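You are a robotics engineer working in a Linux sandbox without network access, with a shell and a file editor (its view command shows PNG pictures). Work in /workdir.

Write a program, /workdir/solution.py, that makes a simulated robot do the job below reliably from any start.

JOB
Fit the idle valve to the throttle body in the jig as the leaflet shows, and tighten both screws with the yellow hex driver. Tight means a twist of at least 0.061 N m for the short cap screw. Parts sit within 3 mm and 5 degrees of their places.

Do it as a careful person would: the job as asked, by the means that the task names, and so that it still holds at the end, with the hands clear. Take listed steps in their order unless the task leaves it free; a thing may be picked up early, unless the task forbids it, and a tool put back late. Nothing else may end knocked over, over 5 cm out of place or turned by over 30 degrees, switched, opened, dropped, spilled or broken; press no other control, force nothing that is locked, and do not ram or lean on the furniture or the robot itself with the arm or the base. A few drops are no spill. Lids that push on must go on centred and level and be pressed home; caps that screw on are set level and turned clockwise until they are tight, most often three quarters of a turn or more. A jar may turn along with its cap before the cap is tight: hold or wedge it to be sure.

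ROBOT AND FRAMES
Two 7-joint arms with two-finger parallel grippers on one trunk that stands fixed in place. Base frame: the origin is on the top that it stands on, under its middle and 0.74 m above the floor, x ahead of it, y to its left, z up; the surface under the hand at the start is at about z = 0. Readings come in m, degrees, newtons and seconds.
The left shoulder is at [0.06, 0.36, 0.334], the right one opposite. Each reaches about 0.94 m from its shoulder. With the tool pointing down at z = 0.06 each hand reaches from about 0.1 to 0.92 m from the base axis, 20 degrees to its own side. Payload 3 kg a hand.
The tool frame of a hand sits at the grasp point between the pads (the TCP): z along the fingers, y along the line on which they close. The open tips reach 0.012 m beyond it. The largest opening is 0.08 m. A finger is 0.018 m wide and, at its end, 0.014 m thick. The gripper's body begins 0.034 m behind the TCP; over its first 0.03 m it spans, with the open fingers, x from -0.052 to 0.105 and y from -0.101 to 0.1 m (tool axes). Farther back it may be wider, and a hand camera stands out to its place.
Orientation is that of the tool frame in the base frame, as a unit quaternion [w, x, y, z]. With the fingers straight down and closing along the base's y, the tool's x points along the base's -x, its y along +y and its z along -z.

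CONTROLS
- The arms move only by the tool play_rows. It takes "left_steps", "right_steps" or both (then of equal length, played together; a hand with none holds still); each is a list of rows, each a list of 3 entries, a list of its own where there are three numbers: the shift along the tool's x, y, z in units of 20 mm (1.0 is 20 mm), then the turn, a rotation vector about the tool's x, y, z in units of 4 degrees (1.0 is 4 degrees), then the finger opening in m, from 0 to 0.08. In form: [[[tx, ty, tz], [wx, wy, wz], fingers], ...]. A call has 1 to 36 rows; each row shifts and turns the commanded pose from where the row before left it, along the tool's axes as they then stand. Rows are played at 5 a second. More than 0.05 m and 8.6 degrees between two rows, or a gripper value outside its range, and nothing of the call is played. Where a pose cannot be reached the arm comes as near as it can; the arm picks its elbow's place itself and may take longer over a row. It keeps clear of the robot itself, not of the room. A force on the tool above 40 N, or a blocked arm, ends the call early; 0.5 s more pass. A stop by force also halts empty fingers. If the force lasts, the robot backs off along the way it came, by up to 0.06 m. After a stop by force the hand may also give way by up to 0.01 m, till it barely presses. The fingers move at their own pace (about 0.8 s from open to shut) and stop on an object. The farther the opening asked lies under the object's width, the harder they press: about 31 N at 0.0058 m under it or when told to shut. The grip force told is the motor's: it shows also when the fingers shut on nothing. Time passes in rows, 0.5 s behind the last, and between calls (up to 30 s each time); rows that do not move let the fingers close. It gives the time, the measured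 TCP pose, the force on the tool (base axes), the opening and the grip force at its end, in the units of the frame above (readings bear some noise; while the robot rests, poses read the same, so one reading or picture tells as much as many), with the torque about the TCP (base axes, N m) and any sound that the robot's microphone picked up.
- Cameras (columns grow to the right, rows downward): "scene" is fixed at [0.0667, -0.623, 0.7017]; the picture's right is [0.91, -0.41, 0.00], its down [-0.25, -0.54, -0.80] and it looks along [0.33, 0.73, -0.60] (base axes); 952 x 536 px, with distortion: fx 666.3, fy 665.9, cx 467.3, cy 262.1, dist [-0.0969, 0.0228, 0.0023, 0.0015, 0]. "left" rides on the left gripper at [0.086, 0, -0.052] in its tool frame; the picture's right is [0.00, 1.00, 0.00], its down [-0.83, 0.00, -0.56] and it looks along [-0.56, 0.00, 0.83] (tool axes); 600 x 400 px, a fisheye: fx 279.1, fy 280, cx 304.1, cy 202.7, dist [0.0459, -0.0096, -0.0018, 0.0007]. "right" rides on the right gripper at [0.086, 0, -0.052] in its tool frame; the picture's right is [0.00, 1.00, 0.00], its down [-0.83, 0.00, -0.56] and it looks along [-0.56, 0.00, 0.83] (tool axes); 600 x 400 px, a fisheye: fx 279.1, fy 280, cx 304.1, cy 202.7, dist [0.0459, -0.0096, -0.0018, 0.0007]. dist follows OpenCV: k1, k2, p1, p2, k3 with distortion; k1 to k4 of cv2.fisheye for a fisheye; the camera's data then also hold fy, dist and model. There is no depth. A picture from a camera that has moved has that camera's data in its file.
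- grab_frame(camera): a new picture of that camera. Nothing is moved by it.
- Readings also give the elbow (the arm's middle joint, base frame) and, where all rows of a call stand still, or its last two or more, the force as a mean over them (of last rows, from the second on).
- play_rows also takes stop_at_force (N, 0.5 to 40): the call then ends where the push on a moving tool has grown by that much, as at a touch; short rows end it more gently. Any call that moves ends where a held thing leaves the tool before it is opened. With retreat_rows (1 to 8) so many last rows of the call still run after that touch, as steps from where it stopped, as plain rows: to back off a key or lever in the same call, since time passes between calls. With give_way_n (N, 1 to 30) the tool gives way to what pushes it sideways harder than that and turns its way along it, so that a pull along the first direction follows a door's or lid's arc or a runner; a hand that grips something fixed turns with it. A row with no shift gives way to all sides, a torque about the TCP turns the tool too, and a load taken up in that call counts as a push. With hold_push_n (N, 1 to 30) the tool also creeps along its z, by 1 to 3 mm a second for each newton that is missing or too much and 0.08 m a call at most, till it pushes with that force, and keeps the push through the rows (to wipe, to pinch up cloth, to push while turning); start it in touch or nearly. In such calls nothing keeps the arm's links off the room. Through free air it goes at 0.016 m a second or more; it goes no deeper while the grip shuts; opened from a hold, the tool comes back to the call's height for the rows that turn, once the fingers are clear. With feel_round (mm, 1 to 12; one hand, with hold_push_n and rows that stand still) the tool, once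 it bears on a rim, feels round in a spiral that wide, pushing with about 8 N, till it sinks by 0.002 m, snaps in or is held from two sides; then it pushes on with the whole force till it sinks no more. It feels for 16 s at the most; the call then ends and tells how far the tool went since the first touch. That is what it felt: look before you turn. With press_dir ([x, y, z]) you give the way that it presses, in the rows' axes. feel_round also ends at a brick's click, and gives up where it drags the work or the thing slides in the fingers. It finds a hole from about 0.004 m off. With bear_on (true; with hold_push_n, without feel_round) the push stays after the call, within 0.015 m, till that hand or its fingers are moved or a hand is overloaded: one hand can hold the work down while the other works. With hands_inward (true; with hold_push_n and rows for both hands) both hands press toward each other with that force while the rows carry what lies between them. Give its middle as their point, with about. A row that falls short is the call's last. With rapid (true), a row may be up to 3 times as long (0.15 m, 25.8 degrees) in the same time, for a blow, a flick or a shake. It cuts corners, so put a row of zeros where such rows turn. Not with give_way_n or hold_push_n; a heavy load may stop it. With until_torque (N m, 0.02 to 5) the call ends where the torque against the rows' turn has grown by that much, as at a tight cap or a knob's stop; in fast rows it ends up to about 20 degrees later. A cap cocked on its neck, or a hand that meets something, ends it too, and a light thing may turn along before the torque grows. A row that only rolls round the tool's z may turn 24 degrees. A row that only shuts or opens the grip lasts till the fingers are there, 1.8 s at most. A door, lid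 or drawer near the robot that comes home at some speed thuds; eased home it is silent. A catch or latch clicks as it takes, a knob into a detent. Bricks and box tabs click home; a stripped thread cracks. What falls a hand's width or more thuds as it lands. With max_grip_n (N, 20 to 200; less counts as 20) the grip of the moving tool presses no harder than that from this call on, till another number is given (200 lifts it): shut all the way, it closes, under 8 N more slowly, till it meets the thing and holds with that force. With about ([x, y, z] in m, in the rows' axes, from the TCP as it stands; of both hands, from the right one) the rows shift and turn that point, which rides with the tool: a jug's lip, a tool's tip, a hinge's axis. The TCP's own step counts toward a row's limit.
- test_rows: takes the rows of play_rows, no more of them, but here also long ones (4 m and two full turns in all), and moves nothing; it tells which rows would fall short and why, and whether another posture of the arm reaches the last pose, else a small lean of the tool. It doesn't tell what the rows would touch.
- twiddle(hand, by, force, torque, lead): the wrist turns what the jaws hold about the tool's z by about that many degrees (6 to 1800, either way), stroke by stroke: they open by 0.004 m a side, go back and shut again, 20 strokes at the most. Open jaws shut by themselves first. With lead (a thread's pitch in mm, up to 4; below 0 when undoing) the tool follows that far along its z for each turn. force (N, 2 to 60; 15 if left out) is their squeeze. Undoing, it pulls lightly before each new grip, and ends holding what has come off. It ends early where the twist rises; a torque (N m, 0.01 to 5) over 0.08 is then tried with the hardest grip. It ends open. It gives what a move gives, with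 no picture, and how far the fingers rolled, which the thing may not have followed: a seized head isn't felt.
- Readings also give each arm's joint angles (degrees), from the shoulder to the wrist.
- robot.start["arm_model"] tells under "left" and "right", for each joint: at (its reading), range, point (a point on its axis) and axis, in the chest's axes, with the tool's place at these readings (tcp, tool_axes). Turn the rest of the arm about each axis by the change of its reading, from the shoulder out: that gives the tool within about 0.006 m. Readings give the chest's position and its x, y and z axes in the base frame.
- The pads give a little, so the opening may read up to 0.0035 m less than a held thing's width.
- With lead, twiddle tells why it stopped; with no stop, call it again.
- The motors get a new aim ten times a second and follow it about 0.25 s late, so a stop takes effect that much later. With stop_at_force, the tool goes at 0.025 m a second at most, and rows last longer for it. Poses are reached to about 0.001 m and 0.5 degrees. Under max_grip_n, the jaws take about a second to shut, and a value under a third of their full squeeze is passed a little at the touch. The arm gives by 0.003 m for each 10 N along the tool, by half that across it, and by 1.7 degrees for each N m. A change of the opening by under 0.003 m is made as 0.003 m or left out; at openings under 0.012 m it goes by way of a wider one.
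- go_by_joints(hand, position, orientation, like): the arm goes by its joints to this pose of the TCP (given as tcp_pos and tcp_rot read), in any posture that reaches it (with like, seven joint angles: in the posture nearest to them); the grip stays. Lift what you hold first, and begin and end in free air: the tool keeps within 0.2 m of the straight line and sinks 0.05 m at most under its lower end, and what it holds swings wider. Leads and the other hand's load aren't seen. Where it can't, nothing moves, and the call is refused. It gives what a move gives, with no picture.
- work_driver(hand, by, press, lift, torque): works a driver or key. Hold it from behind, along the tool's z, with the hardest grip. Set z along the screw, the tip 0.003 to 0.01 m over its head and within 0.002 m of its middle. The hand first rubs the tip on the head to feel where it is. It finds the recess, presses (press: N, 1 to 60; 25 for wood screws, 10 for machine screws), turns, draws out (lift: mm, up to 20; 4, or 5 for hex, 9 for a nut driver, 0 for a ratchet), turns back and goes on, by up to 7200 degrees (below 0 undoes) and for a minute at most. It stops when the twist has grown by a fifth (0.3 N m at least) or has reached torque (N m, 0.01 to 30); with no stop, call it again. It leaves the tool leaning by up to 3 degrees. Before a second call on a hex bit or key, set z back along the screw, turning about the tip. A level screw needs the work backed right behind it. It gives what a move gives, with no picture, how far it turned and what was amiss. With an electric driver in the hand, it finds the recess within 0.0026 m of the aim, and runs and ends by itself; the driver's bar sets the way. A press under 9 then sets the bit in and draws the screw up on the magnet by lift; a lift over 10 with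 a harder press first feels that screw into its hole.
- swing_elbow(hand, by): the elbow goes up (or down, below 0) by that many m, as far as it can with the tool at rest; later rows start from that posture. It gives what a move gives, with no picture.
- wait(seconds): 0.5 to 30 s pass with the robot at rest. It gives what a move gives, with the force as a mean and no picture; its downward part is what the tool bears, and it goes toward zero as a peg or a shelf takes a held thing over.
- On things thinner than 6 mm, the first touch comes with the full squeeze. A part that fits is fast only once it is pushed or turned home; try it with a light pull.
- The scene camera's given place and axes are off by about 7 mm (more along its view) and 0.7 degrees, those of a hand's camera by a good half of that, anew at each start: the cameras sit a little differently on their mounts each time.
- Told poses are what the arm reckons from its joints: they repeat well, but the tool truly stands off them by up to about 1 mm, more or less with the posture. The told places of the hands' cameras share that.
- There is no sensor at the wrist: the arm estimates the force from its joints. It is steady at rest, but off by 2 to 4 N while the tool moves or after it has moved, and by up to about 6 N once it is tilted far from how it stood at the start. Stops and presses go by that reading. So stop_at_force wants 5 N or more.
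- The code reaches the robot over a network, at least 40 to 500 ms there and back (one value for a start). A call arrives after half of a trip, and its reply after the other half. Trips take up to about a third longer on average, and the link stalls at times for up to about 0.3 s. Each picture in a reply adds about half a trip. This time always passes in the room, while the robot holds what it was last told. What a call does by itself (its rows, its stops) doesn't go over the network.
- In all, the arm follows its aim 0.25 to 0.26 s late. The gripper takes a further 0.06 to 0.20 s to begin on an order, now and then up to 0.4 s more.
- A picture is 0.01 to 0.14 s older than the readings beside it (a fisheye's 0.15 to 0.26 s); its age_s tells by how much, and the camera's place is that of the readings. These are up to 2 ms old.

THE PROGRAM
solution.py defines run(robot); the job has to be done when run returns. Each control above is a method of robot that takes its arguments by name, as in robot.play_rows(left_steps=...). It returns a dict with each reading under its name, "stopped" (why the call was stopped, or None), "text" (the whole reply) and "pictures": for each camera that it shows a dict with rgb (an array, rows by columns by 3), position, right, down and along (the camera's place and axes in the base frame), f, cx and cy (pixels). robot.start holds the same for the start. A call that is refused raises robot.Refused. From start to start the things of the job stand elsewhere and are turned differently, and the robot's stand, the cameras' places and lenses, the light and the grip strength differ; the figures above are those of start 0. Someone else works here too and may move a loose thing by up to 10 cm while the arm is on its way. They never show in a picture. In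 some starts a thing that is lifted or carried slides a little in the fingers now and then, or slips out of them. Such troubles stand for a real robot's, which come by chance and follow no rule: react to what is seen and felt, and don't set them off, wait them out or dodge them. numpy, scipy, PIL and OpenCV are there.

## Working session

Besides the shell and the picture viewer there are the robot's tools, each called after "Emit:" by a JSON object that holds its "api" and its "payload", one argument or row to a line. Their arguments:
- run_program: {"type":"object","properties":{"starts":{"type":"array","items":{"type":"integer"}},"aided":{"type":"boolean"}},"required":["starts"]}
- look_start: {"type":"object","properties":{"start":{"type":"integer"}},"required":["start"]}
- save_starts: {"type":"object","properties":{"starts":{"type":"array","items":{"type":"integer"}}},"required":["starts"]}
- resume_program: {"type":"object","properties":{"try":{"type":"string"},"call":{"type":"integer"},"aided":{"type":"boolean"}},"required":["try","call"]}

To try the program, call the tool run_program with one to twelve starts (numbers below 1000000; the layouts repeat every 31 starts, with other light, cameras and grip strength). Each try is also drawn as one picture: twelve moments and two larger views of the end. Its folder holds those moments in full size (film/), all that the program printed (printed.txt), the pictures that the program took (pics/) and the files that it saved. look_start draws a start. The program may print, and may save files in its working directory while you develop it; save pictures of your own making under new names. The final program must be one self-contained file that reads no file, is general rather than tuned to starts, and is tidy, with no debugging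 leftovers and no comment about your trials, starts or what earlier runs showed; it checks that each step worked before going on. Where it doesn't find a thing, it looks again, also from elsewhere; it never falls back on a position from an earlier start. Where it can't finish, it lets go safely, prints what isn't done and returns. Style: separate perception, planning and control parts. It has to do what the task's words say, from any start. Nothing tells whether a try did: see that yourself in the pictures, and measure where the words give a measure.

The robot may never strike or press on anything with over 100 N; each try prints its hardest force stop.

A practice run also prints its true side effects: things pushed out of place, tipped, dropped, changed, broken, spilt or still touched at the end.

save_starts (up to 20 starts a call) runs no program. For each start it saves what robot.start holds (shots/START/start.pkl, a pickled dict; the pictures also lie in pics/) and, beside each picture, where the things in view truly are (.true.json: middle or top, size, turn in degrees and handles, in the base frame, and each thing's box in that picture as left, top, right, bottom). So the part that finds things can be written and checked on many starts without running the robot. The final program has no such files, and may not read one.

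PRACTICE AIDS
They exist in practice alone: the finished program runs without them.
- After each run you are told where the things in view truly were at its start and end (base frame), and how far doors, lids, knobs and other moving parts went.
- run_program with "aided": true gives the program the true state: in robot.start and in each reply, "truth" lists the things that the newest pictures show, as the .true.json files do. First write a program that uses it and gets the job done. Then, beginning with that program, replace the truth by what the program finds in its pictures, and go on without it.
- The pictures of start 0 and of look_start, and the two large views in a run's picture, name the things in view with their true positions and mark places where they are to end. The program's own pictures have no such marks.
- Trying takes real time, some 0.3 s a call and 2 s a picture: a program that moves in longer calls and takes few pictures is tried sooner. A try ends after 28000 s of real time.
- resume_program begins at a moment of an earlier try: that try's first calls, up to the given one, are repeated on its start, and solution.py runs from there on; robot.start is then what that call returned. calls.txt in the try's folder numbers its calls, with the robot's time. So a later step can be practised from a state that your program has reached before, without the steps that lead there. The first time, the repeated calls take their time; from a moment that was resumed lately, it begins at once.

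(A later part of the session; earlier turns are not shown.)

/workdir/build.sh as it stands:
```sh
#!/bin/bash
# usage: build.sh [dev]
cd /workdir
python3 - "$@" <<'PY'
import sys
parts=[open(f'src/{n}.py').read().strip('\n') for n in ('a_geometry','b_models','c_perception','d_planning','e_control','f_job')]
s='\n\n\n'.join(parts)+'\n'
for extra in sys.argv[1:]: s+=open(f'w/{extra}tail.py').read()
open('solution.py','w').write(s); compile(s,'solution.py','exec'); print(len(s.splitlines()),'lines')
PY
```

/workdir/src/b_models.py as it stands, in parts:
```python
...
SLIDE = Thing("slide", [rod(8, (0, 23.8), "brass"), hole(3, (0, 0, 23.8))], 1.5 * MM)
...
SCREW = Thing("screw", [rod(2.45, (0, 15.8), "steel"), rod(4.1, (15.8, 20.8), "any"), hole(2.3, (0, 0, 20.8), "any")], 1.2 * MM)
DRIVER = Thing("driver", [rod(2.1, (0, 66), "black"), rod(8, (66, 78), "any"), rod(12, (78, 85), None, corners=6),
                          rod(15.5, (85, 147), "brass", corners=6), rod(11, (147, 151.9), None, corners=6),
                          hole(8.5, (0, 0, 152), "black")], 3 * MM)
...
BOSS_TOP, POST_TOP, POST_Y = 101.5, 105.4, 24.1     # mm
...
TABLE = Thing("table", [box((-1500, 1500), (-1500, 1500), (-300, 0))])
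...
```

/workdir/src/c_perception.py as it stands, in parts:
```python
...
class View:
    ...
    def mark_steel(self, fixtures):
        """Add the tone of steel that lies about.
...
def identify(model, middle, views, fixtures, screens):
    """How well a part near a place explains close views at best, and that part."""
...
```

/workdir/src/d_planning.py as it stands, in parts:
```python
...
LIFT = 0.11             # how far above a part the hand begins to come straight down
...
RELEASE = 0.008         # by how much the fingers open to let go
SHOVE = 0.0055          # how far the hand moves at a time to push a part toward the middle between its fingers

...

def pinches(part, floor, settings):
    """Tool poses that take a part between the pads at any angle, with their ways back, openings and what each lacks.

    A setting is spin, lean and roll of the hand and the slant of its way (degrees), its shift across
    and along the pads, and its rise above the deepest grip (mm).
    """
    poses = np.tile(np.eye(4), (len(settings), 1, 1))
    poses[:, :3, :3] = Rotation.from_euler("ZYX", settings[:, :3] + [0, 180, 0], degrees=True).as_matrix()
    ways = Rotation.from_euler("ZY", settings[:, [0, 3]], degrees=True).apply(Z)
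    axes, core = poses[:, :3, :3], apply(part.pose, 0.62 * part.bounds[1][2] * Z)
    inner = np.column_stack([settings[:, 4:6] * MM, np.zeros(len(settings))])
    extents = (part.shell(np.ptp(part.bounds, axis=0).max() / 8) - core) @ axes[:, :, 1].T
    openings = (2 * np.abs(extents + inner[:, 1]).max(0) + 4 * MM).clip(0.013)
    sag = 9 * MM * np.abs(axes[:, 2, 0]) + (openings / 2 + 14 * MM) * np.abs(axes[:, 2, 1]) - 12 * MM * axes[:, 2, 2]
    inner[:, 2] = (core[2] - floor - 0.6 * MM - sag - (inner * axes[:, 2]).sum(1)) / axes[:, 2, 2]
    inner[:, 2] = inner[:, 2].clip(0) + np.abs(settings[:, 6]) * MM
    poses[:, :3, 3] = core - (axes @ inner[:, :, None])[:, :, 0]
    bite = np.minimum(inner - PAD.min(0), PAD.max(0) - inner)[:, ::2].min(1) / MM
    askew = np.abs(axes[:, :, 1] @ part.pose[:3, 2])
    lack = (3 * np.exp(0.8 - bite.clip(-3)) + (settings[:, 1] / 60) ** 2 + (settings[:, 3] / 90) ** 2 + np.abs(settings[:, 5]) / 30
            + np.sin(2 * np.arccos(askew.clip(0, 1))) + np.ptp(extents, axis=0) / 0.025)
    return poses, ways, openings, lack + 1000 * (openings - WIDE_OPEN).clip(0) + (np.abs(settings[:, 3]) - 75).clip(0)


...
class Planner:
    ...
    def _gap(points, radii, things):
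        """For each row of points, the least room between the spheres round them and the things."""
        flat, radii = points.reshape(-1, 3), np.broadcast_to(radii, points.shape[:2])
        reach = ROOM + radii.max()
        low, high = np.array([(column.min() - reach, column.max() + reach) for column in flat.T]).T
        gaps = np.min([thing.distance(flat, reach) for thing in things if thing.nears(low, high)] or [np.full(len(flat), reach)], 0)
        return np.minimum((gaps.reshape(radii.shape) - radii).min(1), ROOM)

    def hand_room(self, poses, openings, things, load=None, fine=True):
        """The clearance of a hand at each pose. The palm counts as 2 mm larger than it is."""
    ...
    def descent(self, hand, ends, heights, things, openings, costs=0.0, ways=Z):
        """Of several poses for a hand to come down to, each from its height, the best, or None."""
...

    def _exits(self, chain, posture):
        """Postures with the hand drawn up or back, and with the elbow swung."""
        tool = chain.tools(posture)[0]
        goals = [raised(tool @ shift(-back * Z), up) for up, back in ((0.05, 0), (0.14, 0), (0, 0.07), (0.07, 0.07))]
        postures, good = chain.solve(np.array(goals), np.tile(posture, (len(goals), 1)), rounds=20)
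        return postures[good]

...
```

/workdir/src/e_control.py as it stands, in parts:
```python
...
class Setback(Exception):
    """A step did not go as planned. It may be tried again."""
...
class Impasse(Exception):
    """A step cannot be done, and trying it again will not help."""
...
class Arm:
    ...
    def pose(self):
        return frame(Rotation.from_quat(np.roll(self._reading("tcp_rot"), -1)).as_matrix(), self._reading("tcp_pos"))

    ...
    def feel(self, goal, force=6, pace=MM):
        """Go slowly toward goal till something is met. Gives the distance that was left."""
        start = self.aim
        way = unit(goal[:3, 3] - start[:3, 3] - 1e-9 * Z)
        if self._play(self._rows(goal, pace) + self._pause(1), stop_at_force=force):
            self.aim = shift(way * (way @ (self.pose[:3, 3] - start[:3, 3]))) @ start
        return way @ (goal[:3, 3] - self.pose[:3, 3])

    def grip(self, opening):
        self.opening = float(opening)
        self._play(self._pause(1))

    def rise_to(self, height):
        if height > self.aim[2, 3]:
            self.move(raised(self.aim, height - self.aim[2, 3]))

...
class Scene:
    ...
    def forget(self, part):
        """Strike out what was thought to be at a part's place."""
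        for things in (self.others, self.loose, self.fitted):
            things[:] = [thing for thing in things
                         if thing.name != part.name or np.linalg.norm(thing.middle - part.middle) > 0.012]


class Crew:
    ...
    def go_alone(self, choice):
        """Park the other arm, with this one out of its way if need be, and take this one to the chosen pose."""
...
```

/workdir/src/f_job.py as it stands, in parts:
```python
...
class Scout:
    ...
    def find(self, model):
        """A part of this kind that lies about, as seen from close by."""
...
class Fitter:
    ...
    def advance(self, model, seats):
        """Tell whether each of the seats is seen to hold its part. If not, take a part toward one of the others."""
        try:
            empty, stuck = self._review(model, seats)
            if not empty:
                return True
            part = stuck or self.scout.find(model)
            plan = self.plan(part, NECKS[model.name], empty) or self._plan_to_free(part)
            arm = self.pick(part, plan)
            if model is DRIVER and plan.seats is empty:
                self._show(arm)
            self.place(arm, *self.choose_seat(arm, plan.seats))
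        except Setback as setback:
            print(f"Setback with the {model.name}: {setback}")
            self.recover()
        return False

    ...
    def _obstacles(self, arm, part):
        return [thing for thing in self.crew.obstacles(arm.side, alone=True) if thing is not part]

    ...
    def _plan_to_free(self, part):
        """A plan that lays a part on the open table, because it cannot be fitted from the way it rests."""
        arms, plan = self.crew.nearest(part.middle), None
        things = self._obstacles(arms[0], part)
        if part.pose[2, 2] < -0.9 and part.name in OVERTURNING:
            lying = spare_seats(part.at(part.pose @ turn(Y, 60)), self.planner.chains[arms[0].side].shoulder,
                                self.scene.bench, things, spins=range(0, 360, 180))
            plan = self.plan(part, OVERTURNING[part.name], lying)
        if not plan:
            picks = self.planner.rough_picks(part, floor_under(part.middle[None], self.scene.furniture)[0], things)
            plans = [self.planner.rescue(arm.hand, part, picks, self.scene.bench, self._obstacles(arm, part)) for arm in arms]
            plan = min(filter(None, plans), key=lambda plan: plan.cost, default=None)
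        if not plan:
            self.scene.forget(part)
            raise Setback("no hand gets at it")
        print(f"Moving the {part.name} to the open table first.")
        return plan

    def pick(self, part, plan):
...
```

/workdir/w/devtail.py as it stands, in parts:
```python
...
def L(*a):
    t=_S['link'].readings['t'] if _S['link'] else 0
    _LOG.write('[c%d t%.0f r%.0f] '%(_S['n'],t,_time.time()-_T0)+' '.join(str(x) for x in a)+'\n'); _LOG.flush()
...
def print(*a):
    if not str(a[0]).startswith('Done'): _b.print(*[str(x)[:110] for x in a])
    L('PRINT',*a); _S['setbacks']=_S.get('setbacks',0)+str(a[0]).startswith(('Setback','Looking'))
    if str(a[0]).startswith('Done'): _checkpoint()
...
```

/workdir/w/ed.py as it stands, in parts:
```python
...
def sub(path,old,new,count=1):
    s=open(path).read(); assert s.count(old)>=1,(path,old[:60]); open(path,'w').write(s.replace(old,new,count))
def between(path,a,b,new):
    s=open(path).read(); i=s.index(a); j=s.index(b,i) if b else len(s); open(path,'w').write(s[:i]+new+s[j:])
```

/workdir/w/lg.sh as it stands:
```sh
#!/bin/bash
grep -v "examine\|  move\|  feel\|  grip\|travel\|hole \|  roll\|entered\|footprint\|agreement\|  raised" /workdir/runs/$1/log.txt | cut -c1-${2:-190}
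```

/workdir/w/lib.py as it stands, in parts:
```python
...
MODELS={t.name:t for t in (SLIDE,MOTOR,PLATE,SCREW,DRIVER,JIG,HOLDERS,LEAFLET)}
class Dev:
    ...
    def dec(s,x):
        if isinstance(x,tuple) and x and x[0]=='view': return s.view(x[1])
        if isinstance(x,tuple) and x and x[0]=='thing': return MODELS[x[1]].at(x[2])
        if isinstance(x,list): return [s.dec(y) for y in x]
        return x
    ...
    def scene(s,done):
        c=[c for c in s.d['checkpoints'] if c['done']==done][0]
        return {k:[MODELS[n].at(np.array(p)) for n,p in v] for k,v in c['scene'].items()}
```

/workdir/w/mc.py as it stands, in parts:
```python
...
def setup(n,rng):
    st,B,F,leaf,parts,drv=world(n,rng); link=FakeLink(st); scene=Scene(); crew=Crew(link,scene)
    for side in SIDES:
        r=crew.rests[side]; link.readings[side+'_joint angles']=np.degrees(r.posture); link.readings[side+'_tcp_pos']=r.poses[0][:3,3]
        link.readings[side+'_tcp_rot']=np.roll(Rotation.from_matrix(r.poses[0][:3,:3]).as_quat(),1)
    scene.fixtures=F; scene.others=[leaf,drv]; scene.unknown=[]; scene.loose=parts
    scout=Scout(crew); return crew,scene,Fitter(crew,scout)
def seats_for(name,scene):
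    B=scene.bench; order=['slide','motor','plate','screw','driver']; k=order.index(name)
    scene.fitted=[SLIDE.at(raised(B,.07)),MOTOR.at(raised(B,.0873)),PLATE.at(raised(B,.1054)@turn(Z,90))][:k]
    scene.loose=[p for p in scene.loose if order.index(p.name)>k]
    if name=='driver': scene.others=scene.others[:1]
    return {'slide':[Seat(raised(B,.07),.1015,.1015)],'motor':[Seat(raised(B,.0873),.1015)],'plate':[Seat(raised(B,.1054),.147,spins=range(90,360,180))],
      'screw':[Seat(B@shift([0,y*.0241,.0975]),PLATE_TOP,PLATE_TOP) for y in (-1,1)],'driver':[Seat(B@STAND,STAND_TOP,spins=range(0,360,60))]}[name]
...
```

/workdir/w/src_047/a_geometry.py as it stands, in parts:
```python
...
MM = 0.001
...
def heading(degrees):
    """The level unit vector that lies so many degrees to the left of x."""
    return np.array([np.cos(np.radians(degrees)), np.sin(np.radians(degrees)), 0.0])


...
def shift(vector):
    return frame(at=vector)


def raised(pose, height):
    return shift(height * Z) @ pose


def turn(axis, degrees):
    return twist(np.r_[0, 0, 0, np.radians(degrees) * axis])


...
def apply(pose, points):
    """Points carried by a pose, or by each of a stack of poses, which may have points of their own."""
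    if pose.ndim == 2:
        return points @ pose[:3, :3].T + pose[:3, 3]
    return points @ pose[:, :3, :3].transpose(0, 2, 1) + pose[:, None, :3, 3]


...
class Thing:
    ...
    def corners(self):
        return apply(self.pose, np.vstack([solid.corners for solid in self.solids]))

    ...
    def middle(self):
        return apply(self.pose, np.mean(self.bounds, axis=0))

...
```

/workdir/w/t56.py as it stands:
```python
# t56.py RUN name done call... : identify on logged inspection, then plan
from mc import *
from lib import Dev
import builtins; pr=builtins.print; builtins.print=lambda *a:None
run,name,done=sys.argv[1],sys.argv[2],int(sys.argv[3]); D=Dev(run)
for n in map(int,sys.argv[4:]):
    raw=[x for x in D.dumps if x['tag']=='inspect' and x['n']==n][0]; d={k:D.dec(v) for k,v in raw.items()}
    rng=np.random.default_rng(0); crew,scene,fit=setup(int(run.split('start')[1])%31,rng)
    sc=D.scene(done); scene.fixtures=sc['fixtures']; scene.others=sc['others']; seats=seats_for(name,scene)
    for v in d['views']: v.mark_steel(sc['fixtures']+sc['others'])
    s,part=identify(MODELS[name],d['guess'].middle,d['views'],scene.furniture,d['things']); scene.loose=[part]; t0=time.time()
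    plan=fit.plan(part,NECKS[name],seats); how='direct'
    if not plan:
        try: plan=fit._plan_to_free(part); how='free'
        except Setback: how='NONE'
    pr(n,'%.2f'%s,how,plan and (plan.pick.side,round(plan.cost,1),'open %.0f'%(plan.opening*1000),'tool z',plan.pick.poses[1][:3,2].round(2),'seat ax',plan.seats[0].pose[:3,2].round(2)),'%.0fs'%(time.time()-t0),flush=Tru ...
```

```bash
cd /workdir && sed -n 296,318p src/d_planning.py && cat w/ed.py && cat w/mc.py && cat w/mkresume.py && cat w/resumetail.py | cut -c1-200 | head -40
```

```text
        return things + ([hand.load.at(tool @ hand.load.pose)] if hand.load else [])

    @staticmethod
    def _gap(points, radii, things):
        """For each row of points, the least room between the spheres round them and the things."""
        flat, radii = points.reshape(-1, 3), np.broadcast_to(radii, points.shape[:2])
        reach = ROOM + radii.max()
        low, high = np.array([(column.min() - reach, column.max() + reach) for column in flat.T]).T
        gaps = np.min([thing.distance(flat, reach) for thing in things if thing.nears(low, high)] or [np.full(len(flat), reach)], 0)
        return np.minimum((gaps.reshape(radii.shape) - radii).min(1), ROOM)

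    def hand_room(self, poses, openings, things, load=None, fine=True):
        """The clearance of a hand at each pose. The palm counts as 2 mm larger than it is."""
        parts = [fingers(0).shell((4 if fine else 12) * MM), PALM.shell((9 if fine else 22) * MM),
                 load.shell(8 * MM) if load else np.zeros((0, 3))]
        points, kinds = np.vstack(parts), np.repeat(range(3), [len(part) for part in parts])
        spread = np.outer((kinds == 0) * np.sign(points[:, 1]) / 2, Y)
        poses, openings = np.asarray(poses), np.broadcast_to(openings, len(poses))[:, None, None]
        return np.concatenate([self._gap(apply(poses[k:k + 100], points + openings[k:k + 100] * spread),
                                         (kinds == 1) * 2 * MM, things) for k in range(0, len(poses), 100)])

    def arm_room(self, side, postures, things):
        """The clearance of an arm. Only the other arm gets near its shoulder, and only its forearm near its pedestal."""
G,M,C,D,E,F=[f'/workdir/src/{n}.py' for n in ('a_geometry','b_models','c_perception','d_planning','e_control','f_job')]; T='/workdir/w/devtail.py'
def sub(path,old,new,count=1):
    s=open(path).read(); assert s.count(old)>=1,(path,old[:60]); open(path,'w').write(s.replace(old,new,count))
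def between(path,a,b,new):
    s=open(path).read(); i=s.index(a); j=s.index(b,i) if b else len(s); open(path,'w').write(s[:i]+new+s[j:])
# Monte Carlo of dropped parts: python3 mc.py seed count names
from tr import *
class FakeLink:
    def __init__(s,st): s.readings=dict(st)
def setup(n,rng):
    st,B,F,leaf,parts,drv=world(n,rng); link=FakeLink(st); scene=Scene(); crew=Crew(link,scene)
    for side in SIDES:
        r=crew.rests[side]; link.readings[side+'_joint angles']=np.degrees(r.posture); link.readings[side+'_tcp_pos']=r.poses[0][:3,3]
        link.readings[side+'_tcp_rot']=np.roll(Rotation.from_matrix(r.poses[0][:3,:3]).as_quat(),1)
    scene.fixtures=F; scene.others=[leaf,drv]; scene.unknown=[]; scene.loose=parts
    scout=Scout(crew); return crew,scene,Fitter(crew,scout)
def seats_for(name,scene):
    B=scene.bench; order=['slide','motor','plate','screw','driver']; k=order.index(name)
    scene.fitted=[SLIDE.at(raised(B,.07)),MOTOR.at(raised(B,.0873)),PLATE.at(raised(B,.1054)@turn(Z,90))][:k]
    scene.loose=[p for p in scene.loose if order.index(p.name)>k]
    if name=='driver': scene.others=scene.others[:1]
    return {'slide':[Seat(raised(B,.07),.1015,.1015)],'motor':[Seat(raised(B,.0873),.1015)],'plate':[Seat(raised(B,.1054),.147,spins=range(90,360,180))],
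      'screw':[Seat(B@shift([0,y*.0241,.0975]),PLATE_TOP,PLATE_TOP) for y in (-1,1)],'driver':[Seat(B@STAND,STAND_TOP,spins=range(0,360,60))]}[name]
def drop(model,scene,crew,rng,rolling):
    solid=scene.solid+crew.trunk
    def free(p): return min(t.distance(p.shell(2*MM),.01).min() for t in solid)>-.0002 and p.middle[0]>.03
    def put(xy,lean,yaw):
        p=laid(model,np.r_[xy,floor_under(np.r_[xy,0][None],scene.fixtures)],lean,yaw)
        return p if free(p) or lean%180==0 and model is not PLATE else dropped(p,scene.fixtures)
    while True:
        xy=scene.bench[:2,3]+rng.normal(0,1,2)*([.1,.15] if rng.random()<.7 else [.05,.06]); yaw=rng.uniform(0,360)
        lean={'slide':90,'motor':99,'plate':0,'screw':84,'driver':90}[model.name]
        if model is SLIDE and rng.random()<.15: lean=rng.choice([0,180])
        p=put(xy,lean,yaw)
        if not free(p): continue
        if rolling and lean%180:
            w=unit(np.cross(Z,p.pose[:3,2]))[:2]
            for k in range(60):
                q=p.at(shift(np.r_[w*.0015,0])@p.pose)
                if not free(q): break
                if floor_under(q.middle[None],scene.fixtures)[0]<floor_under(p.middle[None],scene.fixtures)[0]: break
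                p=q
        return p
if __name__=='__main__':
    seed,count=int(sys.argv[1]),int(sys.argv[2]); names=sys.argv[3].split(','); import builtins; pr=builtins.print
    for k in (map(int,sys.argv[4].split(',')) if len(sys.argv)>4 else range(seed,seed+count)):
        rng=np.random.default_rng(k); n=int(rng.integers(31)); name=names[k%len(names)]; crew,scene,fit=setup(n,rng); seats=seats_for(name,scene)
        p=drop(MODELS[name],scene,crew,rng,k//len(names)%2); scene.loose.insert(0,p); t0=time.time(); builtins.print=lambda *a:None
        plan=fit.plan(p,NECKS[name],seats); how='direct'
        if not plan:
            try: plan=fit._plan_to_free(p); how='free'
            except Setback: how='NONE'
        if plan and how=='free' and not crew.planner.placing(crew.arms[plan.pick.side].hand,plan.grip,plan.opening-.004,plan.seats,fit._obstacles(crew.arms[plan.pick.side],p)): how='NOSEAT'
        if plan and crew.planner.route(crew.arms[plan.pick.side].hand.__class__(plan.pick.side,crew.arms[plan.pick.side].hand.posture,plan.opening),plan.pick.posture,crew.obstacles(plan.pick.side)) is None: how='NOROUTE'
        pr(k,n,name,how,plan and round(plan.cost,1),'rel',((p.middle-scene.bench[:3,3])*1000).round(),'abs',(p.middle[:2]*1000).round(),'ax',p.pose[:3,2].round(1),'%.0fs'%(time.time()-t0),flush=True)
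"""usage: mkresume.py RUN STEPS_DONE -> w/resumetail.py ; prints the call to resume from"""
import sys,pickle
d=pickle.load(open(f'/workdir/runs/{sys.argv[1]}/dev.pkl','rb')); c=[c for c in d['checkpoints'] if c['done']==int(sys.argv[2])][0]
if len(sys.argv)>3: c['n']=int(sys.argv[3])
IN=[int(x) for x in sys.argv[4].split(',') if x] if len(sys.argv)>4 else []      # y signs of screw seats that were used
HACK=open(sys.argv[5]).read() if len(sys.argv)>5 else ''
open('/workdir/w/resumetail.py','w').write(f'''
_C={c!r}
_ARM={d['start']['arm_model']!r}
def _resume(job):
    M={{t.name:t for t in (SLIDE,MOTOR,PLATE,SCREW,DRIVER,JIG,HOLDERS,LEAFLET)}}
    for k,v in _C['scene'].items(): setattr(job.scene,k,[M[n].at(np.array(p)) for n,p in v])
    job.scene.unknown=[]; job.scout.mounts={{k:np.array(v) for k,v in _C['mounts'].items()}}; job.scout.surveys=1
    job.fitter.stand=Seat(job.scene.bench@STAND,STAND_TOP,spins=range(0,360,60)); _S['done']=_C['done']; _S['n']=_C['n']
    for n in ('find_jig','fit_slide','fit_motor','fit_plate','put_in_screws','tighten_screws')[:_C['done']]: setattr(job,n,lambda n=n:delattr(job,n))
    B=job.scene.bench; job.fitter.used=[job.fitter.stand]+[Seat(t.pose,0) for t in job.scene.fitted]+[Seat(job._over_bore(97.5,y*POST_Y),0) for y in {IN!r}]
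    job.scene.others[1:]=[DRIVER.at(B@STAND)] if _C['done']<6 else []
    job.posts=job.posts*(_C['done']<6)
    exec({HACK!r},globals(),dict(job=job))
    _S['done']=0; job.run()
_S['main']=_resume
_oldrun=run
def run(robot):
    robot.start.setdefault('arm_model',_ARM); _oldrun(robot)
''')
print('resume at call',c['n'])

_C={'n': 233, 'done': 4, 'mounts': {'left': [[0.9999975084140564, 0.0014351039871021, -0.0017098661424403755, -0.0014340756449079972], [-0.0014309524776364671, 0.9999960316755144, 0.002426727885512495
_ARM={'left': {'at': [36.38, 2.48, 5.79, 108.77, -0.29, 68.69, 42.3], 'range': [[-164.0, 164.0], [-99.0, 99.0], [-164.0, 164.0], [6.0, 174.0], [-164.0, 164.0], [-33.0, 179.0], [-209.0, 119.0]], 'point
def _resume(job):
    M={t.name:t for t in (SLIDE,MOTOR,PLATE,SCREW,DRIVER,JIG,HOLDERS,LEAFLET)}
    for k,v in _C['scene'].items(): setattr(job.scene,k,[M[n].at(np.array(p)) for n,p in v])
    job.scene.unknown=[]; job.scout.mounts={k:np.array(v) for k,v in _C['mounts'].items()}; job.scout.surveys=1
    job.fitter.stand=Seat(job.scene.bench@STAND,STAND_TOP,spins=range(0,360,60)); _S['done']=_C['done']; _S['n']=_C['n']
    for n in ('find_jig','fit_slide','fit_motor','fit_plate','put_in_screws','tighten_screws')[:_C['done']]: setattr(job,n,lambda n=n:delattr(job,n))
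    B=job.scene.bench; job.fitter.used=[job.fitter.stand]+[Seat(t.pose,0) for t in job.scene.fitted]+[Seat(job._over_bore(97.5,y*POST_Y),0) for y in []]
    job.scene.others[1:]=[DRIVER.at(B@STAND)] if _C['done']<6 else []
    job.posts=job.posts*(_C['done']<6)
    exec("# practice only: turn the seated plate with a finger, and later let go of the driver over the table\ndef _turn_plate(job=job):\n    arm=job.crew.arms['right']; B=job.scene.bench; arm.grip(0)
    _S['done']=0; job.run()
_S['main']=_resume
_oldrun=run
def run(robot):
    robot.start.setdefault('arm_model',_ARM); _oldrun(robot)
```

```bash
cd /workdir && cp -r src w/src_054 && python3 - <<'PY'
exec(open('w/ed.py').read())
sub(D,'''SHOVE = 0.0055 ''','''DRAG = 0.04             # how far a part is drawn out of a corner
SHOVE = 0.0055 ''')
sub(D,'''    def _exits(self''','''    def dragging(self, hand, part, things):
        """How shut fingers can bear on a part and draw it to where there is more room: the poses above, on and past it."""
        shell = part.shell(np.ptp(part.bounds, axis=0).max() / 8) + 2 * MM * Z
        pulls = np.array([DRAG * heading(way) for way in range(0, 360, 20)])
        rooms = [self._gap(shell + share * pulls[:, None], 0, [thing for thing in things if thing is not TABLE]) / share
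                 for share in (0.15, 0.5, 1)]
        pull, top = shift(pulls[np.sum(rooms, 0).argmax()]), shift(np.r_[core(part)[:2], part.corners[:, 2].max()])
        ends = np.array([top @ turn(Z, spin) @ turn(Y, 180 + lean) @ shift(np.array([9 * np.sign(lean), 0, -12]) * MM)
                         for spin in range(0, 360, 20) for lean in range(-45, 46, 15)])
        costs = np.where(self.hand_room(pull @ ends, 0, things) > 2 * MM, 0, np.inf)
        choice = self.descent(hand, ends, LIFT, things, 0, costs)
        return choice and replace(choice, poses=choice.poses + [pull @ choice.poses[1]])

    def _exits(self''')
sub(D,'''def pinches(part''','''def core(part):
    """About where a part's weight is."""
    return apply(part.pose, 0.62 * part.bounds[1][2] * Z)


def pinches(part''')
s=open(D).read()
s=s.replace("axes, core = poses[:, :3, :3], apply(part.pose, 0.62 * part.bounds[1][2] * Z)","axes, middle = poses[:, :3, :3], core(part)")
s=s.replace("/ 8) - core) @","/ 8) - middle) @").replace("(core[2] - floor","(middle[2] - floor").replace("= core - (axes","= middle - (axes")
open(D,'w').write(s)
sub(F,'''            arm = self.pick(part, plan)
            if model is DRIVER''','''            if not plan:
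                self._drag(part)
                return False
            arm = self.pick(part, plan)
            if model is DRIVER''')
sub(F,'''        if not plan:
            self.scene.forget(part)
            raise Setback("no hand gets at it")
        print(f"Moving the {part.name} to the open table first.")
        return plan
''','''        if plan:
            print(f"Moving the {part.name} to the open table first.")
        return plan

    def _drag(self, part):
        """Draw a part that the fingers cannot get round out of its corner with their tips."""
        ways = [self.planner.dragging(arm.hand, part, self._obstacles(arm, part)) for arm in self.crew.arms.values()]
        way = min(filter(None, ways), key=lambda way: way.cost, default=None)
        if not way or part.middle[2] > BOSS_TOP * MM / 2:
            self.scene.forget(part)
            raise Setback("no hand gets at it")
        print(f"Drawing the {part.name} out of its corner.")
        arm, (above, touch, end) = self.crew.arms[way.side], way.poses
        arm.grip(0)
        self.crew.go_alone(way)
        pull = shift(end[:3, 3] - touch[:3, 3])
        try:
            arm.feel(raised(touch, 0.012), force=8, pace=4 * MM)
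            arm.feel(raised(touch, -4 * MM))
            arm.feel(pull @ raised(arm.aim, -1.2 * MM), force=15, pace=2 * MM)
            part.pose = pull @ part.pose
        finally:
            arm.rise_to(above[2, 3])
            arm.grip(0.03)
''')
sub(F,'''"""A plan that lays a part on the open table, because it cannot be fitted from the way it rests."""''','''"""A plan that lays a part on the open table, because it cannot be fitted from the way it rests; or None."""''')
s=open('w/mc.py').read()
s=s.replace("""            try: plan=fit._plan_to_free(p); how='free'
            except Setback: how='NONE'""","""            plan=fit._plan_to_free(p); how='free'
            if not plan: how='DRAG' if any(crew.planner.dragging(a.hand,p,fit._obstacles(a,p)) for a in crew.arms.values()) else 'NONE'""")
open('w/mc.py','w').write(s)
s=open('w/t56.py').read()
s=s.replace("""        try: plan=fit._plan_to_free(part); how='free'
        except Setback: how='NONE'""","""        plan=fit._plan_to_free(part); how='free'
        if not plan: how=[(w.side,round(w.cost,1),w.poses[1][:3,2].round(2),(w.poses[2]-w.poses[1])[:3,3].round(3)) for w in [crew.planner.dragging(a.hand,part,fit._obstacles(a,part)) for a in crew.arms.values()] if w]""")
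open('w/t56.py','w').write(s)
PY
grep -n "core" src/*.py | cut -c1-150; head -12 w/tr.py | cut -c1-160; ./build.sh dev; cd w; python3 t56.py 054_start43 driver 5 682 722
```

```text
src/c_perception.py:216:        scores = cv2.filter2D(covered, -1, weights, borderType=cv2.BORDER_CONSTANT)
src/c_perception.py:217:        scores[(spots[..., 0] < 0.15) | (spots[..., 0] > 0.7) | (np.abs(spots[..., 1]) > 0.5)] = -1
src/c_perception.py:218:        if scores.max() > best[0]:
src/c_perception.py:219:            best = (scores.max(), shift(spots.reshape(-1, 3)[scores.argmax()] * [1, 1, 0]) @ turn(Z, yaw))
src/c_perception.py:269:    scores = np.array([likeness(guess, views, screens, shifts) for guess in guesses])
src/c_perception.py:270:    scores *= np.exp(-np.add.outer(*np.atleast_1d(*doubts)))
src/c_perception.py:271:    return [guesses[k].at(shift(shifts[scores[k].argmax()]) @ guesses[k].pose) for k in np.argsort(-scores.max(1))]
src/c_perception.py:336:    core = apply(thing.pose, np.outer(np.linspace(0.15, 0.85, 5) * thing.bounds[1][2], Z))
src/c_perception.py:337:    if any(other.distance(core, 1).min() < 0.3 * MM or (other.name != "leaflet" and other.hides(core[2:3], core[2] + Z)[0])
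src/c_perception.py:341:    scores = likeness(thing, views, screens, np.array([0 * along, along, -along]))
src/c_perception.py:343:    return (scores[0] - (scores[1:].max() if abs(thing.pose[2, 2]) < 0.5 else 0)) * ramp(shown, 0.2, 0.6)
src/c_perception.py:379:    score, part, spot = max(found, key=lambda entry: entry[0])
src/c_perception.py:380:    if score < 0.75 and min(thing.distance(spot[None], 1)[0] for thing in fixtures) < 0.7 * np.ptp(model.bounds, axis=0).max()
src/c_perception.py:381:        other_score, other = examine(model, spot, views, fixtures, screens, askew=True)
src/c_perception.py:382:        if 0.9 * other_score > score and sum(agreement([view], other, screens) > 0.25 for view in views) > 1:
src/c_perception.py:383:            return other_score, other
src/c_perception.py:385:        if angle(tipped.pose[:3, 2], part.pose[:3, 2]) > 4 and merit(tipped, views, screens) > 0.7 * score:
src/c_perception.py:386:            return score, tipped
src/c_perception.py:388:    return score, part.at(raised(part.pose, np.clip(sunk, 0, 1.5 * MM)))
src/c_perception.py:434:    scores = []
src/c_perception.py:440:        scores.append((likeness(guess, own, things)[0], np.sqrt(shown), nearness))
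src/c_perception.py:441:    best = np.argmax(np.prod(scores, 1) * ([doubt] + [score > 0.25 for score, *_ in scores[1:]]))
src/c_perception.py:442:    return guesses[best], scores[best][0]
src/d_planning.py:240:def core(part):
src/d_planning.py:254:    axes, middle = poses[:, :3, :3], core(part)
src/d_planning.py:495:        pull, top = shift(pulls[np.sum(rooms, 0).argmax()]), shift(np.r_[core(part)[:2], part.corners[:, 2].max()])
src/f_job.py:100:        (score, bench), (other_score, leaflet) = (match_footprint(views, [JIG, HOLDERS], [0]),
src/f_job.py:102:        if score < 0.5 or other_score < 0.3:
src/f_job.py:130:            score, part = examine(model, spots[k], views, scene.furniture, scene.solid)
src/f_job.py:131:            leads.append(((score + 0.15 * strengths[k]) * trusts[k], score * trusts[k], part))
src/f_job.py:133:        for _, score, part in sorted(leads, key=lambda lead: -lead[0]):
src/f_job.py:135:                kept.append((score, part))
src/f_job.py:148:                scene.loose += [part for score, part in found[:count] if score > 0.4 * self.CONVINCING[model.name]]
src/f_job.py:186:        score, part = identify(model, lead.middle, views, scene.furniture, screens)
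src/f_job.py:187:        if score < self.CONVINCING[model.name]:
src/f_job.py:230:        part, score = find_seated(part, heights, views, scene.fixtures, scene.fitted, scene.others)
src/f_job.py:231:        return part if score > self.SEATED else None
src/f_job.py:258:        held, score = find_held(arm.held, arm.pose, views, scene.fixtures, scene.fitted, scene.others, doubt)
src/f_job.py:259:        if score > 0.2:
from tp import *
def hands_of(st,P,fixed):
    hands={}
    for side,way in (('left',1),('right',-1)):
        poses=np.array([aligned(-Z,(0.3,0.52*way,0.38),heading(a)) for a in (180,150,210)])
        hands[side]=Hand(side,P.choose(Hand(side,np.radians(st[side+'_joint angles']),.08),poses[:,None],np.zeros(3),fixed+[LOW_AIR]).posture,.08)
    return hands
if __name__=='__main__':
 for n in map(int,sys.argv[1:]):
    st,B,F,leaf,parts,drv=world(n,np.random.default_rng(0)); P=Planner(st); fixed=[TABLE,MAST]+[c.pedestal for c in P.chains.values()]; hands=hands_of(st,P,fixe
    posts=[Seat(B@shift([0,y*.0241,.0975]),.1094,.1094) for y in (-1,1)]
    things=fixed+F+[leaf,drv,MOTOR.at(raised(B,.0871)),PLATE.at(raised(B,.1054)@turn(Z,90))]
2583 lines
682 0.50 [] None 15s
722 0.50 [('left', np.float64(2.9), array([ 0.,  0., -1.]), array([-0.031, -0.026,  0.   ])), ('right', np.float64(1.4), array([ 0.,  0., -1.]), array([-0.031, -0.026,  0.   ]))] None 11s
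```

```bash
cd /workdir && sed -i 's/def core(part)/def balance_point(part)/; s/core(part)/balance_point(part)/' src/d_planning.py && ./build.sh dev && cd w && cat > t59.py <<'PY'
from mc import *
from lib import Dev
D=Dev('054_start43'); name='driver'
for n in (682,722,762):
    raw=[x for x in D.dumps if x['tag']=='inspect' and x['n']==n][0]; d={k:D.dec(v) for k,v in raw.items()}
    rng=np.random.default_rng(0); crew,scene,fit=setup(43%31,rng)
    sc=D.scene(5); scene.fixtures=sc['fixtures']; scene.others=sc['others']; seats=seats_for(name,scene)
    for v in d['views']: v.mark_steel(sc['fixtures']+sc['others'])
    s,part=identify(MODELS[name],d['guess'].middle,d['views'],scene.furniture,d['things'])
    a=crew.arms['right']; things=fit._obstacles(a,part)
    print(n,part.middle.round(3),part.pose[:3,2].round(2),part.corners[:,2].max().round(4),[t.name for t in things])
    shell = part.shell(np.ptp(part.bounds, axis=0).max() / 8) + 2 * MM * Z
    pulls = np.array([DRAG * heading(way) for way in range(0, 360, 20)])
    rooms = [Planner._gap(shell + share * pulls[:, None], 0, [thing for thing in things if thing is not TABLE]) / share for share in (0.15, 0.5, 1)]
    print((np.array(rooms)*1000).round().astype(int))
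    print(crew.planner.dragging(a.hand,part,things) is not None)
PY
python3 t59.py
```

```text
2583 lines
682 [ 0.506 -0.214  0.014] [-0.37  0.93  0.01] 0.0285 ['table', 'gantry', 'mast', 'pedestal', 'pedestal', 'jig', 'holders', 'leaflet', 'slide', 'motor', 'plate', 'arm', 'palm', 'fingers']
[[ 21  19  22  28  38  50  53  61  71  78  80  77  69  58  53  47  36  27]
 [-15 -17 -14  -8   0  12  20  27  37  43  45  42  35  26  17   9  -2 -10]
 [-19 -20 -18 -15  -7   3  13  12   6   4   6  11  22  21  11   1 -10 -15]]
False
722 [ 0.505 -0.212  0.016] [-0.38  0.92  0.03] 0.0313 ['table', 'gantry', 'mast', 'pedestal', 'pedestal', 'jig', 'holders', 'leaflet', 'slide', 'motor', 'plate', 'arm', 'palm', 'fingers']
[[ 32  30  33  39  49  60  63  68  78  85  86  83  76  65  63  58  46  38]
 [-12 -13 -11  -4   3  15  22  29  39  39  41  44  37  29  19  12   1  -6]
 [-18 -19 -18 -15  -5   5  14  13   4   3   4   9  19  22  12   2  -8 -17]]
True
762 [ 0.506 -0.214  0.015] [-0.37  0.93  0.01] 0.0294 ['table', 'gantry', 'mast', 'pedestal', 'pedestal', 'jig', 'holders', 'leaflet', 'slide', 'motor', 'plate', 'arm', 'palm', 'fingers']
[[ 22  20  23  29  39  50  62  67  67  71  73  70  67  67  59  47  36  27]
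 [-14 -16 -13  -8   0  12  20  30  36  43  45  42  34  28  20   9  -2  -8]
 [-19 -20 -18 -16  -7   4  14  12   5   4   5  11  22  21  10   1  -9 -18]]
True
```

```bash
cd /workdir && python3 - <<'PY'
exec(open('w/ed.py').read())
between(D,'    def dragging(self','    def _exits(self','''    def dragging(self, hand, part, things):
        """How shut fingers can bear on a part and draw it to where there is more room: the poses above, on and past it."""
        shell = part.shell(np.ptp(part.bounds, axis=0).max() / 8) + 2 * MM * Z
        pulls = np.array([DRAG * heading(way) for way in range(0, 360, 20)])
        rooms = sum(self._gap(shell + share * pulls[:, None], 0, [thing for thing in things if thing is not TABLE]) / share
                    for share in (0.2, 0.6, 1))
        top = shift(np.r_[balance_point(part)[:2], part.corners[:, 2].max()])
        ends = np.array([top @ turn(Z, spin) @ turn(Y, 180 + lean) @ shift(np.array([9 * np.sign(lean), 0, -12]) * MM)
                         for spin in range(0, 360, 10) for lean in range(-40, 41, 10)])
        for pull in map(shift, pulls[np.argsort(-rooms)[:5]]):
            costs = np.where(self.hand_room(pull @ ends, 0, things) > 2 * MM, 0, np.inf)
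            choice = self.descent(hand, ends, LIFT, things, 0, costs)
            if choice:
                return replace(choice, poses=choice.poses + [pull @ choice.poses[1]])
        return None

''')
sub(D,'DRAG = 0.04 ','DRAG = 0.03 ')
PY
python3 w/mkresume.py 054_start43 5 682 '-1,1' 2>&1 | tail -1; ./build.sh dev; cd w; timeout 300 python3 t56.py 054_start43 driver 5 682 722 | cut -c1-300; grep -n "c64[0-9]\|c65[0-9]" ../runs/054_start43/log.txt | cut -c1-120; grep -n "left the tool" ../runs/054_start43/calls.txt | cut -c1-150; tail -3 ../runs/054_start43/calls.txt | cut -c1-150
```

```text
resume at call 682
2586 lines
682 0.50 [('left', np.float64(2.0), array([ 0.,  0., -1.]), array([-0.023, -0.019,  0.   ])), ('right', np.float64(0.7), array([ 0.,  0., -1.]), array([-0.023, -0.019,  0.   ]))] None 13s
722 0.50 [('left', np.float64(1.8), array([ 0.26,  0.22, -0.94]), array([-0.023, -0.019,  0.   ])), ('right', np.float64(0.6), array([-0.15, -0.09, -0.98]), array([-0.023, -0.019,  0.   ]))] None 12s
291:[c640 t1247 r891]   move held [  38.96 -258.61   18.24] ax[-0.1 -0.2 57.3] x46 err[-0.45  0.23 -0.76] F[-0.5 -1.3  0
292:[c641 t1249 r892]   move held [  39.36 -258.81   44.04] ax[-0.1 -0.2 57.3] x46 err[-0.05  0.03  0.04] F[-0.4 -1.5  0
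293:[c642 t1251 r893]   move held [  39.36 -259.11  114.14] ax[-0.1 -0.2 57.3] x46 err[-0.05 -0.27  0.14] F[-0.2 -0.7  0
294:[c642 t1251 r893] seat [ -0.   -24.1  118.34] ax[-0.  -0.  57.3] x60 cost 1.1 0s
295:[c643 t1252 r895] STOP go_by_joints stopped (right hand): the held thing left the tool; the commanded pose is now th
296:[c643 t1252 r895]   raised it slipped out of the fingers
297:[c643 t1252 r895] PRINT Setback with the driver: it slipped out of the fingers
298:[c645 t1256 r896]    travel right [ 244. -701.  369.] cost 0.0 [ 15. -55. -55. 135. -45.  95. -45.] off 0 1.7s
299:[c647 t1260 r898]    travel right [ 466. -512.  167.] cost 0.7 [ -17.   14.   -4.  124.    3.   75. -102.] off 0 1.9
300:[c649 t1262 r901]    travel right [ 449. -409.  152.] cost 0.8 [   4.    9.    2.  138.  -34.   69. -106.] off 2 1.0
301:[c650 t1262 r902] seated driver like 0.00 at [  39.64 -260.25    4.01] ax[ 0.1  0.6 57.3] x116 0.6s
302:[c650 t1262 r902] PRINT Looking for the driver again.
303:[c652 t1267 r904]    travel right [ 244. -701.  369.] cost 0.0 [ 15. -55. -55. 135. -45.  95. -45.] off 0 2.0s
304:[c654 t1271 r906]    travel left [295. 264. 332.] cost 1.2 [ 14. -42.   3. 154.   7.  87.  14.] off 0 1.9s
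305:[c656 t1274 r908]    travel left [238.  77. 327.] cost 1.1 [ 59. -25.   6. 143. -12.  82. -22.] off 1 1.0s
306:[c658 t1276 r910]    travel left [295.  14. 332.] cost 1.0 [ 44. -14.   5. 133.  17.  76.  42.] off 1 1.1s
889 1783.9 s go_by_joints
890 1784.0 s grab_frame
891 1786.7 s go_by_joints
```

```bash
cd /workdir && ./build.sh dev resume
```

```text
2604 lines
```

Emit:
{"api": "resume_program", "payload": {
  "try": "054_start43",
  "call": 682
}}

```text
start 43: the program ran to its end; ended at 2233 s after 465 calls; force stops 0; side effects: none; picture: runs/055_start43/film.png
truly, at the start (base frame, m): valve slide middle [0.191, -0.138, 0.012], turned 8.0 degrees; stepper motor middle [0.389, -0.325, 0.03], turned 11.0 degrees; retaining plate middle [0.29, -0.025, 0.016], turned -90.0 degrees; short cap screw middle [0.33, -0.528, 0.003], turned -164.0 degrees; short cap screw middle [0.245, -0.259, 0.003], turned 136.0 degrees; small hex driver middle [0.4, -0.485, 0.08], turned -90.0 degrees; idle valve leaflet middle [0.598, -0.146, 0.133], turned -73.0 degrees
truly, at the end (base frame, m): stepper motor middle [0.36, -0.225, 0.117], turned 54.0 degrees; retaining plate middle [0.36, -0.225, 0.107], turned -89.0 degrees; short cap screw middle [0.36, -0.249, 0.104], turned 105.0 degrees; short cap screw middle [0.36, -0.201, 0.104], turned -59.0 degrees; small hex driver middle [0.4, -0.483, 0.08], turned 123.0 degrees
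Looking for the driver again.
Setback with the driver: the key went down beside the head
Looking for the screw again.
steps 7 calls 1146 pics 82 t 2233 real 1697
```

```bash
cd /workdir; w/lg.sh 055_start43 170 | grep -v '^ *$' | head -70
```

```text
[c682 t0 r712] PRINT Done: finding the jig.
[c682 t0 r712] PRINT Done: fitting the slide.
[c682 t0 r712] PRINT Done: fitting the motor.
[c682 t0 r712] PRINT Done: fitting the plate.
[c682 t0 r712] PRINT Done: putting in the screws.
[c689 t1317 r725] seated driver like 0.00 at [  39.71 -261.46   50.16] ax[-0.4 -0.1 57.3] x110 0.7s
[c689 t1317 r725] PRINT Looking for the driver again.
[c717 t1358 r764] stock [('driver', [323.0, -534.0, 15.0])] 6s
[c721 t1369 r785] inspect driver [ -53.12 -383.84    4.73] ax[12.1 55.7  5.9] x168 21s
[c721 t1369 r786] plan driver ('right', 'cost 8.8', 'open 36', 'grip', array([116.86,   0.  ,  14.28]), 'lean 84', 'tilt 0', 'pickcost 5.1') 1s
[c726 t1392 r799] last look [-0.67 -2.21 -0.  ] like 0.51
[c733 t1405 r808] seat [  0.  70. 110.] ax[-0.  -0.  57.3] x150 cost 3.3 0s
[c747 t1428 r832] held driver like 0.28 views 2 at [  6.69  66.58 111.41] ax[-4.3  2.3 57.1] x150 change [-7.37 -0.33  1.17 -0.22  4.76 -0.62] 1.1s
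[c748 t1431 r834] seat [  40. -260.    4.] ax[-0.  -0.  57.3] x90 cost 3.5 0s
[c766 t1463 r866] held driver like 0.31 views 2 at [  40.47 -261.55   62.71] ax[ 0.3  2.4 57.2] x89 change [-0.65 -0.11  1.06  0.33  2.24 -1.08] 1.3s
[c785 t1503 r892] seated driver like 0.66 at [  40.44 -260.42    5.12] ax[-0.1 -1.1 57.3] x62 0.7s
[c785 t1503 r892] plan driver ('right', 'cost 3.2', 'open 39', 'grip', array([ -0. ,   0. , 124.5]), 'lean -0', 'tilt 0', 'pickcost 1.8') 0s
[c789 t1510 r896] last look [ 0.01 -1.42  0.  ] like 0.66
[c796 t1522 r905] seat [ -0.   -24.1  118.34] ax[-0.  -0.  57.3] x60 cost 1.1 0s
[c808 t1544 r938] held driver like 0.30 views 2 at [  0.46 -23.58 129.99] ax[ 0.4  0.4 57.3] x35 change [ 0.01 -0.2  -0.86 -0.04  0.44 -0.25] 1.6s
[c811 t1549 r946] held driver like 0.40 views 2 at [  0.4  -24.73 128.36] ax[-0.4 -0.2 57.3] x-145 change [-0.31  0.16 -0.62 -0.01  0.28  0.23] 1.6s
[c811 t1549 r946] lined up bias [ 0.17  0.02 -0.  ] load [  0.15  -0.12 125.98] screw [  0.  -24.1  97.5] ax[-0.  -0.  57.3] x-0
[c813 t1554 r952] felt head 122.4
[c816 t1563 r962] PRINT Setback with the driver: the key went down beside the head
[c821 t1572 r971] seat [  40. -260.    4.] ax[-0.  -0.  57.3] x2 cost 1.0 0s
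[c832 t1592 r999] held driver like 0.58 views 2 at [  40.77 -259.32   48.85] ax[-0.2  0.  57.3] x2 change [  0.79   0.03 -12.93  -0.09  -0.2   -0.23] 1.1s
[c852 t1633 r1028] seated driver like 0.65 at [  39.92 -260.2     5.31] ax[ 1.1 -0.4 57.3] x63 0.6s
[c856 t1639 r1035] seated plate like 0.59 at [  0.24   0.22 104.73] ax[ 1.1  1.2 57.3] x91 1.5s
[c861 t1646 r1041] seated screw like 0.09 at [  1.04 -24.3   95.12] ax[-0.1 -0.1 57.3] x-0 0.4s
[c865 t1651 r1046] seated screw like 0.59 at [ 0.34 24.26 98.12] ax[-0.1 -0.5 57.3] x0 0.4s
[c865 t1651 r1046] PRINT Looking for the screw again.
[c895 t1695 r1088] stock [('screw', [279.0, -505.0, 4.0])] 10s
[c903 t1717 r1103] inspect screw [ -74.22 -286.92    2.69] ax[-37.1  43.3   5.5] x-139 15s
[c903 t1717 r1104] plan screw ('right', 'cost 12.8', 'open 14', 'grip', array([15.2 ,  0.  , 16.26]), 'lean 70', 'tilt 14', 'pickcost 7.1') 1s
[c911 t1734 r1113] last look [-0.3  -1.19  0.  ] like 0.57
[c918 t1746 r1120] seat [  0.  -24.1  97.5] ax[-0.  -0.  57.3] x120 cost 4.4 0s
[c919 t1748 r1122] REFUSED right [-12.9, -14.7, -7.1, 160.5, 156.8, -23.2, 49.9] [-12.5, -13.9, -4.7, 155.1, 120.2, 19.1, -15.4] other [15.0, -55.0, -55.0, 135.0, -45.0, 
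[c933 t1772 r1148] held screw like 0.42 views 2 at [ -0.22 -24.39 122.22] ax[-0.  -0.4 57.3] x120 change [ 0.02  0.07  0.35 -0.06 -0.5   0.  ] 1.1s
[c947 t1797 r1168] seated plate like 0.58 at [  0.13   0.15 104.64] ax[ 0.7  1.3 57.3] x91 1.5s
[c952 t1805 r1175] seated screw like 0.59 at [  0.28 -23.97  98.06] ax[ 0.1 -0.1 57.3] x-0 0.5s
[c956 t1810 r1181] seated screw like 0.53 at [ 0.2  24.15 97.97] ax[ 0.1 -0.2 57.3] x0 0.4s
[c962 t1820 r1190] seated driver like 0.69 at [  39.97 -260.49    4.62] ax[ 1.2 -0.2 57.3] x62 0.6s
[c962 t1820 r1190] plan driver ('right', 'cost 3.2', 'open 39', 'grip', array([ -0. ,   0. , 124.5]), 'lean -0', 'tilt 0', 'pickcost 1.8') 0s
[c966 t1828 r1195] last look [ 1.01 -0.64  0.  ] like 0.65
[c973 t1840 r1205] seat [ -0.   -24.1  118.34] ax[-0.  -0.  57.3] x60 cost 1.1 0s
[c985 t1864 r1241] held driver like 0.46 views 2 at [  0.02 -24.05 129.69] ax[ 0.2  0.4 57.3] x36 change [-0.64 -0.19 -0.45 -0.1   0.29  0.05] 1.6s
[c988 t1869 r1250] held driver like 0.56 views 2 at [  0.12 -24.74 129.43] ax[-0.1 -0.1 57.3] x-145 change [ 0.24  0.42 -0.05  0.12 -0.08  0.37] 1.4s
[c988 t1869 r1250] lined up bias [ 0.02 -0.24 -0.  ] load [  0.52   0.02 125.01] screw [  0.  -24.1  97.5] ax[-0.  -0.  57.3] x-0
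[c990 t1875 r1256] felt head 118.6
[c1000 t1898 r1287] held driver like 0.58 views 2 at [  1.75 -23.97 131.25] ax[-1.  -0.  57.3] x-175 change [-0.89 -0.32  0.72 -0.08  0.92 -0.55] 1.6s
[c1002 t1905 r1294] felt head 119.3
[c1044 t2011 r1438] proof True head 114.4
[c1045 t2013 r1440] seat [ -0.    24.1  118.34] ax[-0.  -0.  57.3] x105 cost 0.9 0s
[c1061 t2040 r1478] held driver like 0.63 views 2 at [ -0.34  24.3  129.64] ax[ 0.7  0.8 57.3] x47 change [-0.21  0.32 -0.52  0.07  0.06 -0.02] 1.4s
[c1064 t2045 r1487] held driver like 0.57 views 2 at [ -1.15  23.5  128.73] ax[-0.6 -0.5 57.3] x-133 change [ 0.32  0.34 -1.2  -0.   -0.25  0.05] 1.4s
[c1064 t2045 r1487] lined up bias [ 0.02 -0.23 -0.  ] load [  1.47   0.17 126.01] screw [ 0.  24.1 97.5] ax[-0.  -0.  57.3] x0
[c1066 t2051 r1493] felt head 117.6
[c1108 t2157 r1628] proof True head 112.6
[c1109 t2159 r1629] PRINT Done: tightening the screws.
[c1113 t2166 r1636] seat [  40. -260.    4.] ax[-0.  -0.  57.3] x2 cost 1.2 0s
[c1124 t2185 r1662] held driver like 0.58 views 2 at [  40.84 -260.47   62.32] ax[ 0.2  0.2 57.3] x2 change [ 0.53  0.29  0.09  0.05  0.11 -0.48] 1.2s
[c1144 t2229 r1695] seated driver like 0.65 at [  40.24 -260.44    5.35] ax[-0.1  1.6 57.3] x64 0.6s
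[c1144 t2229 r1695] PRINT Done: putting the driver back.
[c1146 t2233 r1697] END NoneType: None
```

```bash
cd /workdir && cat > w/hack2.py <<'PY'
# practice only: drag loose parts and measure how far they went
def _drags(job=job):
    for model in (SLIDE,SCREW,SLIDE):
        try:
            p=job.scout.find(model); a=p.middle.copy(); job.fitter._drag(p); want=p.middle-a
            q=job.scout.find(model); L('HACK dragged',model.name,'wanted',(want*1000).round(),'got',((q.middle-a)*1000).round())
        except Setback as s: L('HACK setback',s)
    raise Impasse('hack end')
job.fit_slide=_drags
PY
python3 w/mkresume.py 047_start43 1 2>&1 | tail -1
```

```text
resume at call 48
```

```bash
cd /workdir && python3 w/mkresume.py 047_start43 1 48 '' w/hack2.py && ./build.sh dev resume
```

```text
resume at call 48
2604 lines
```

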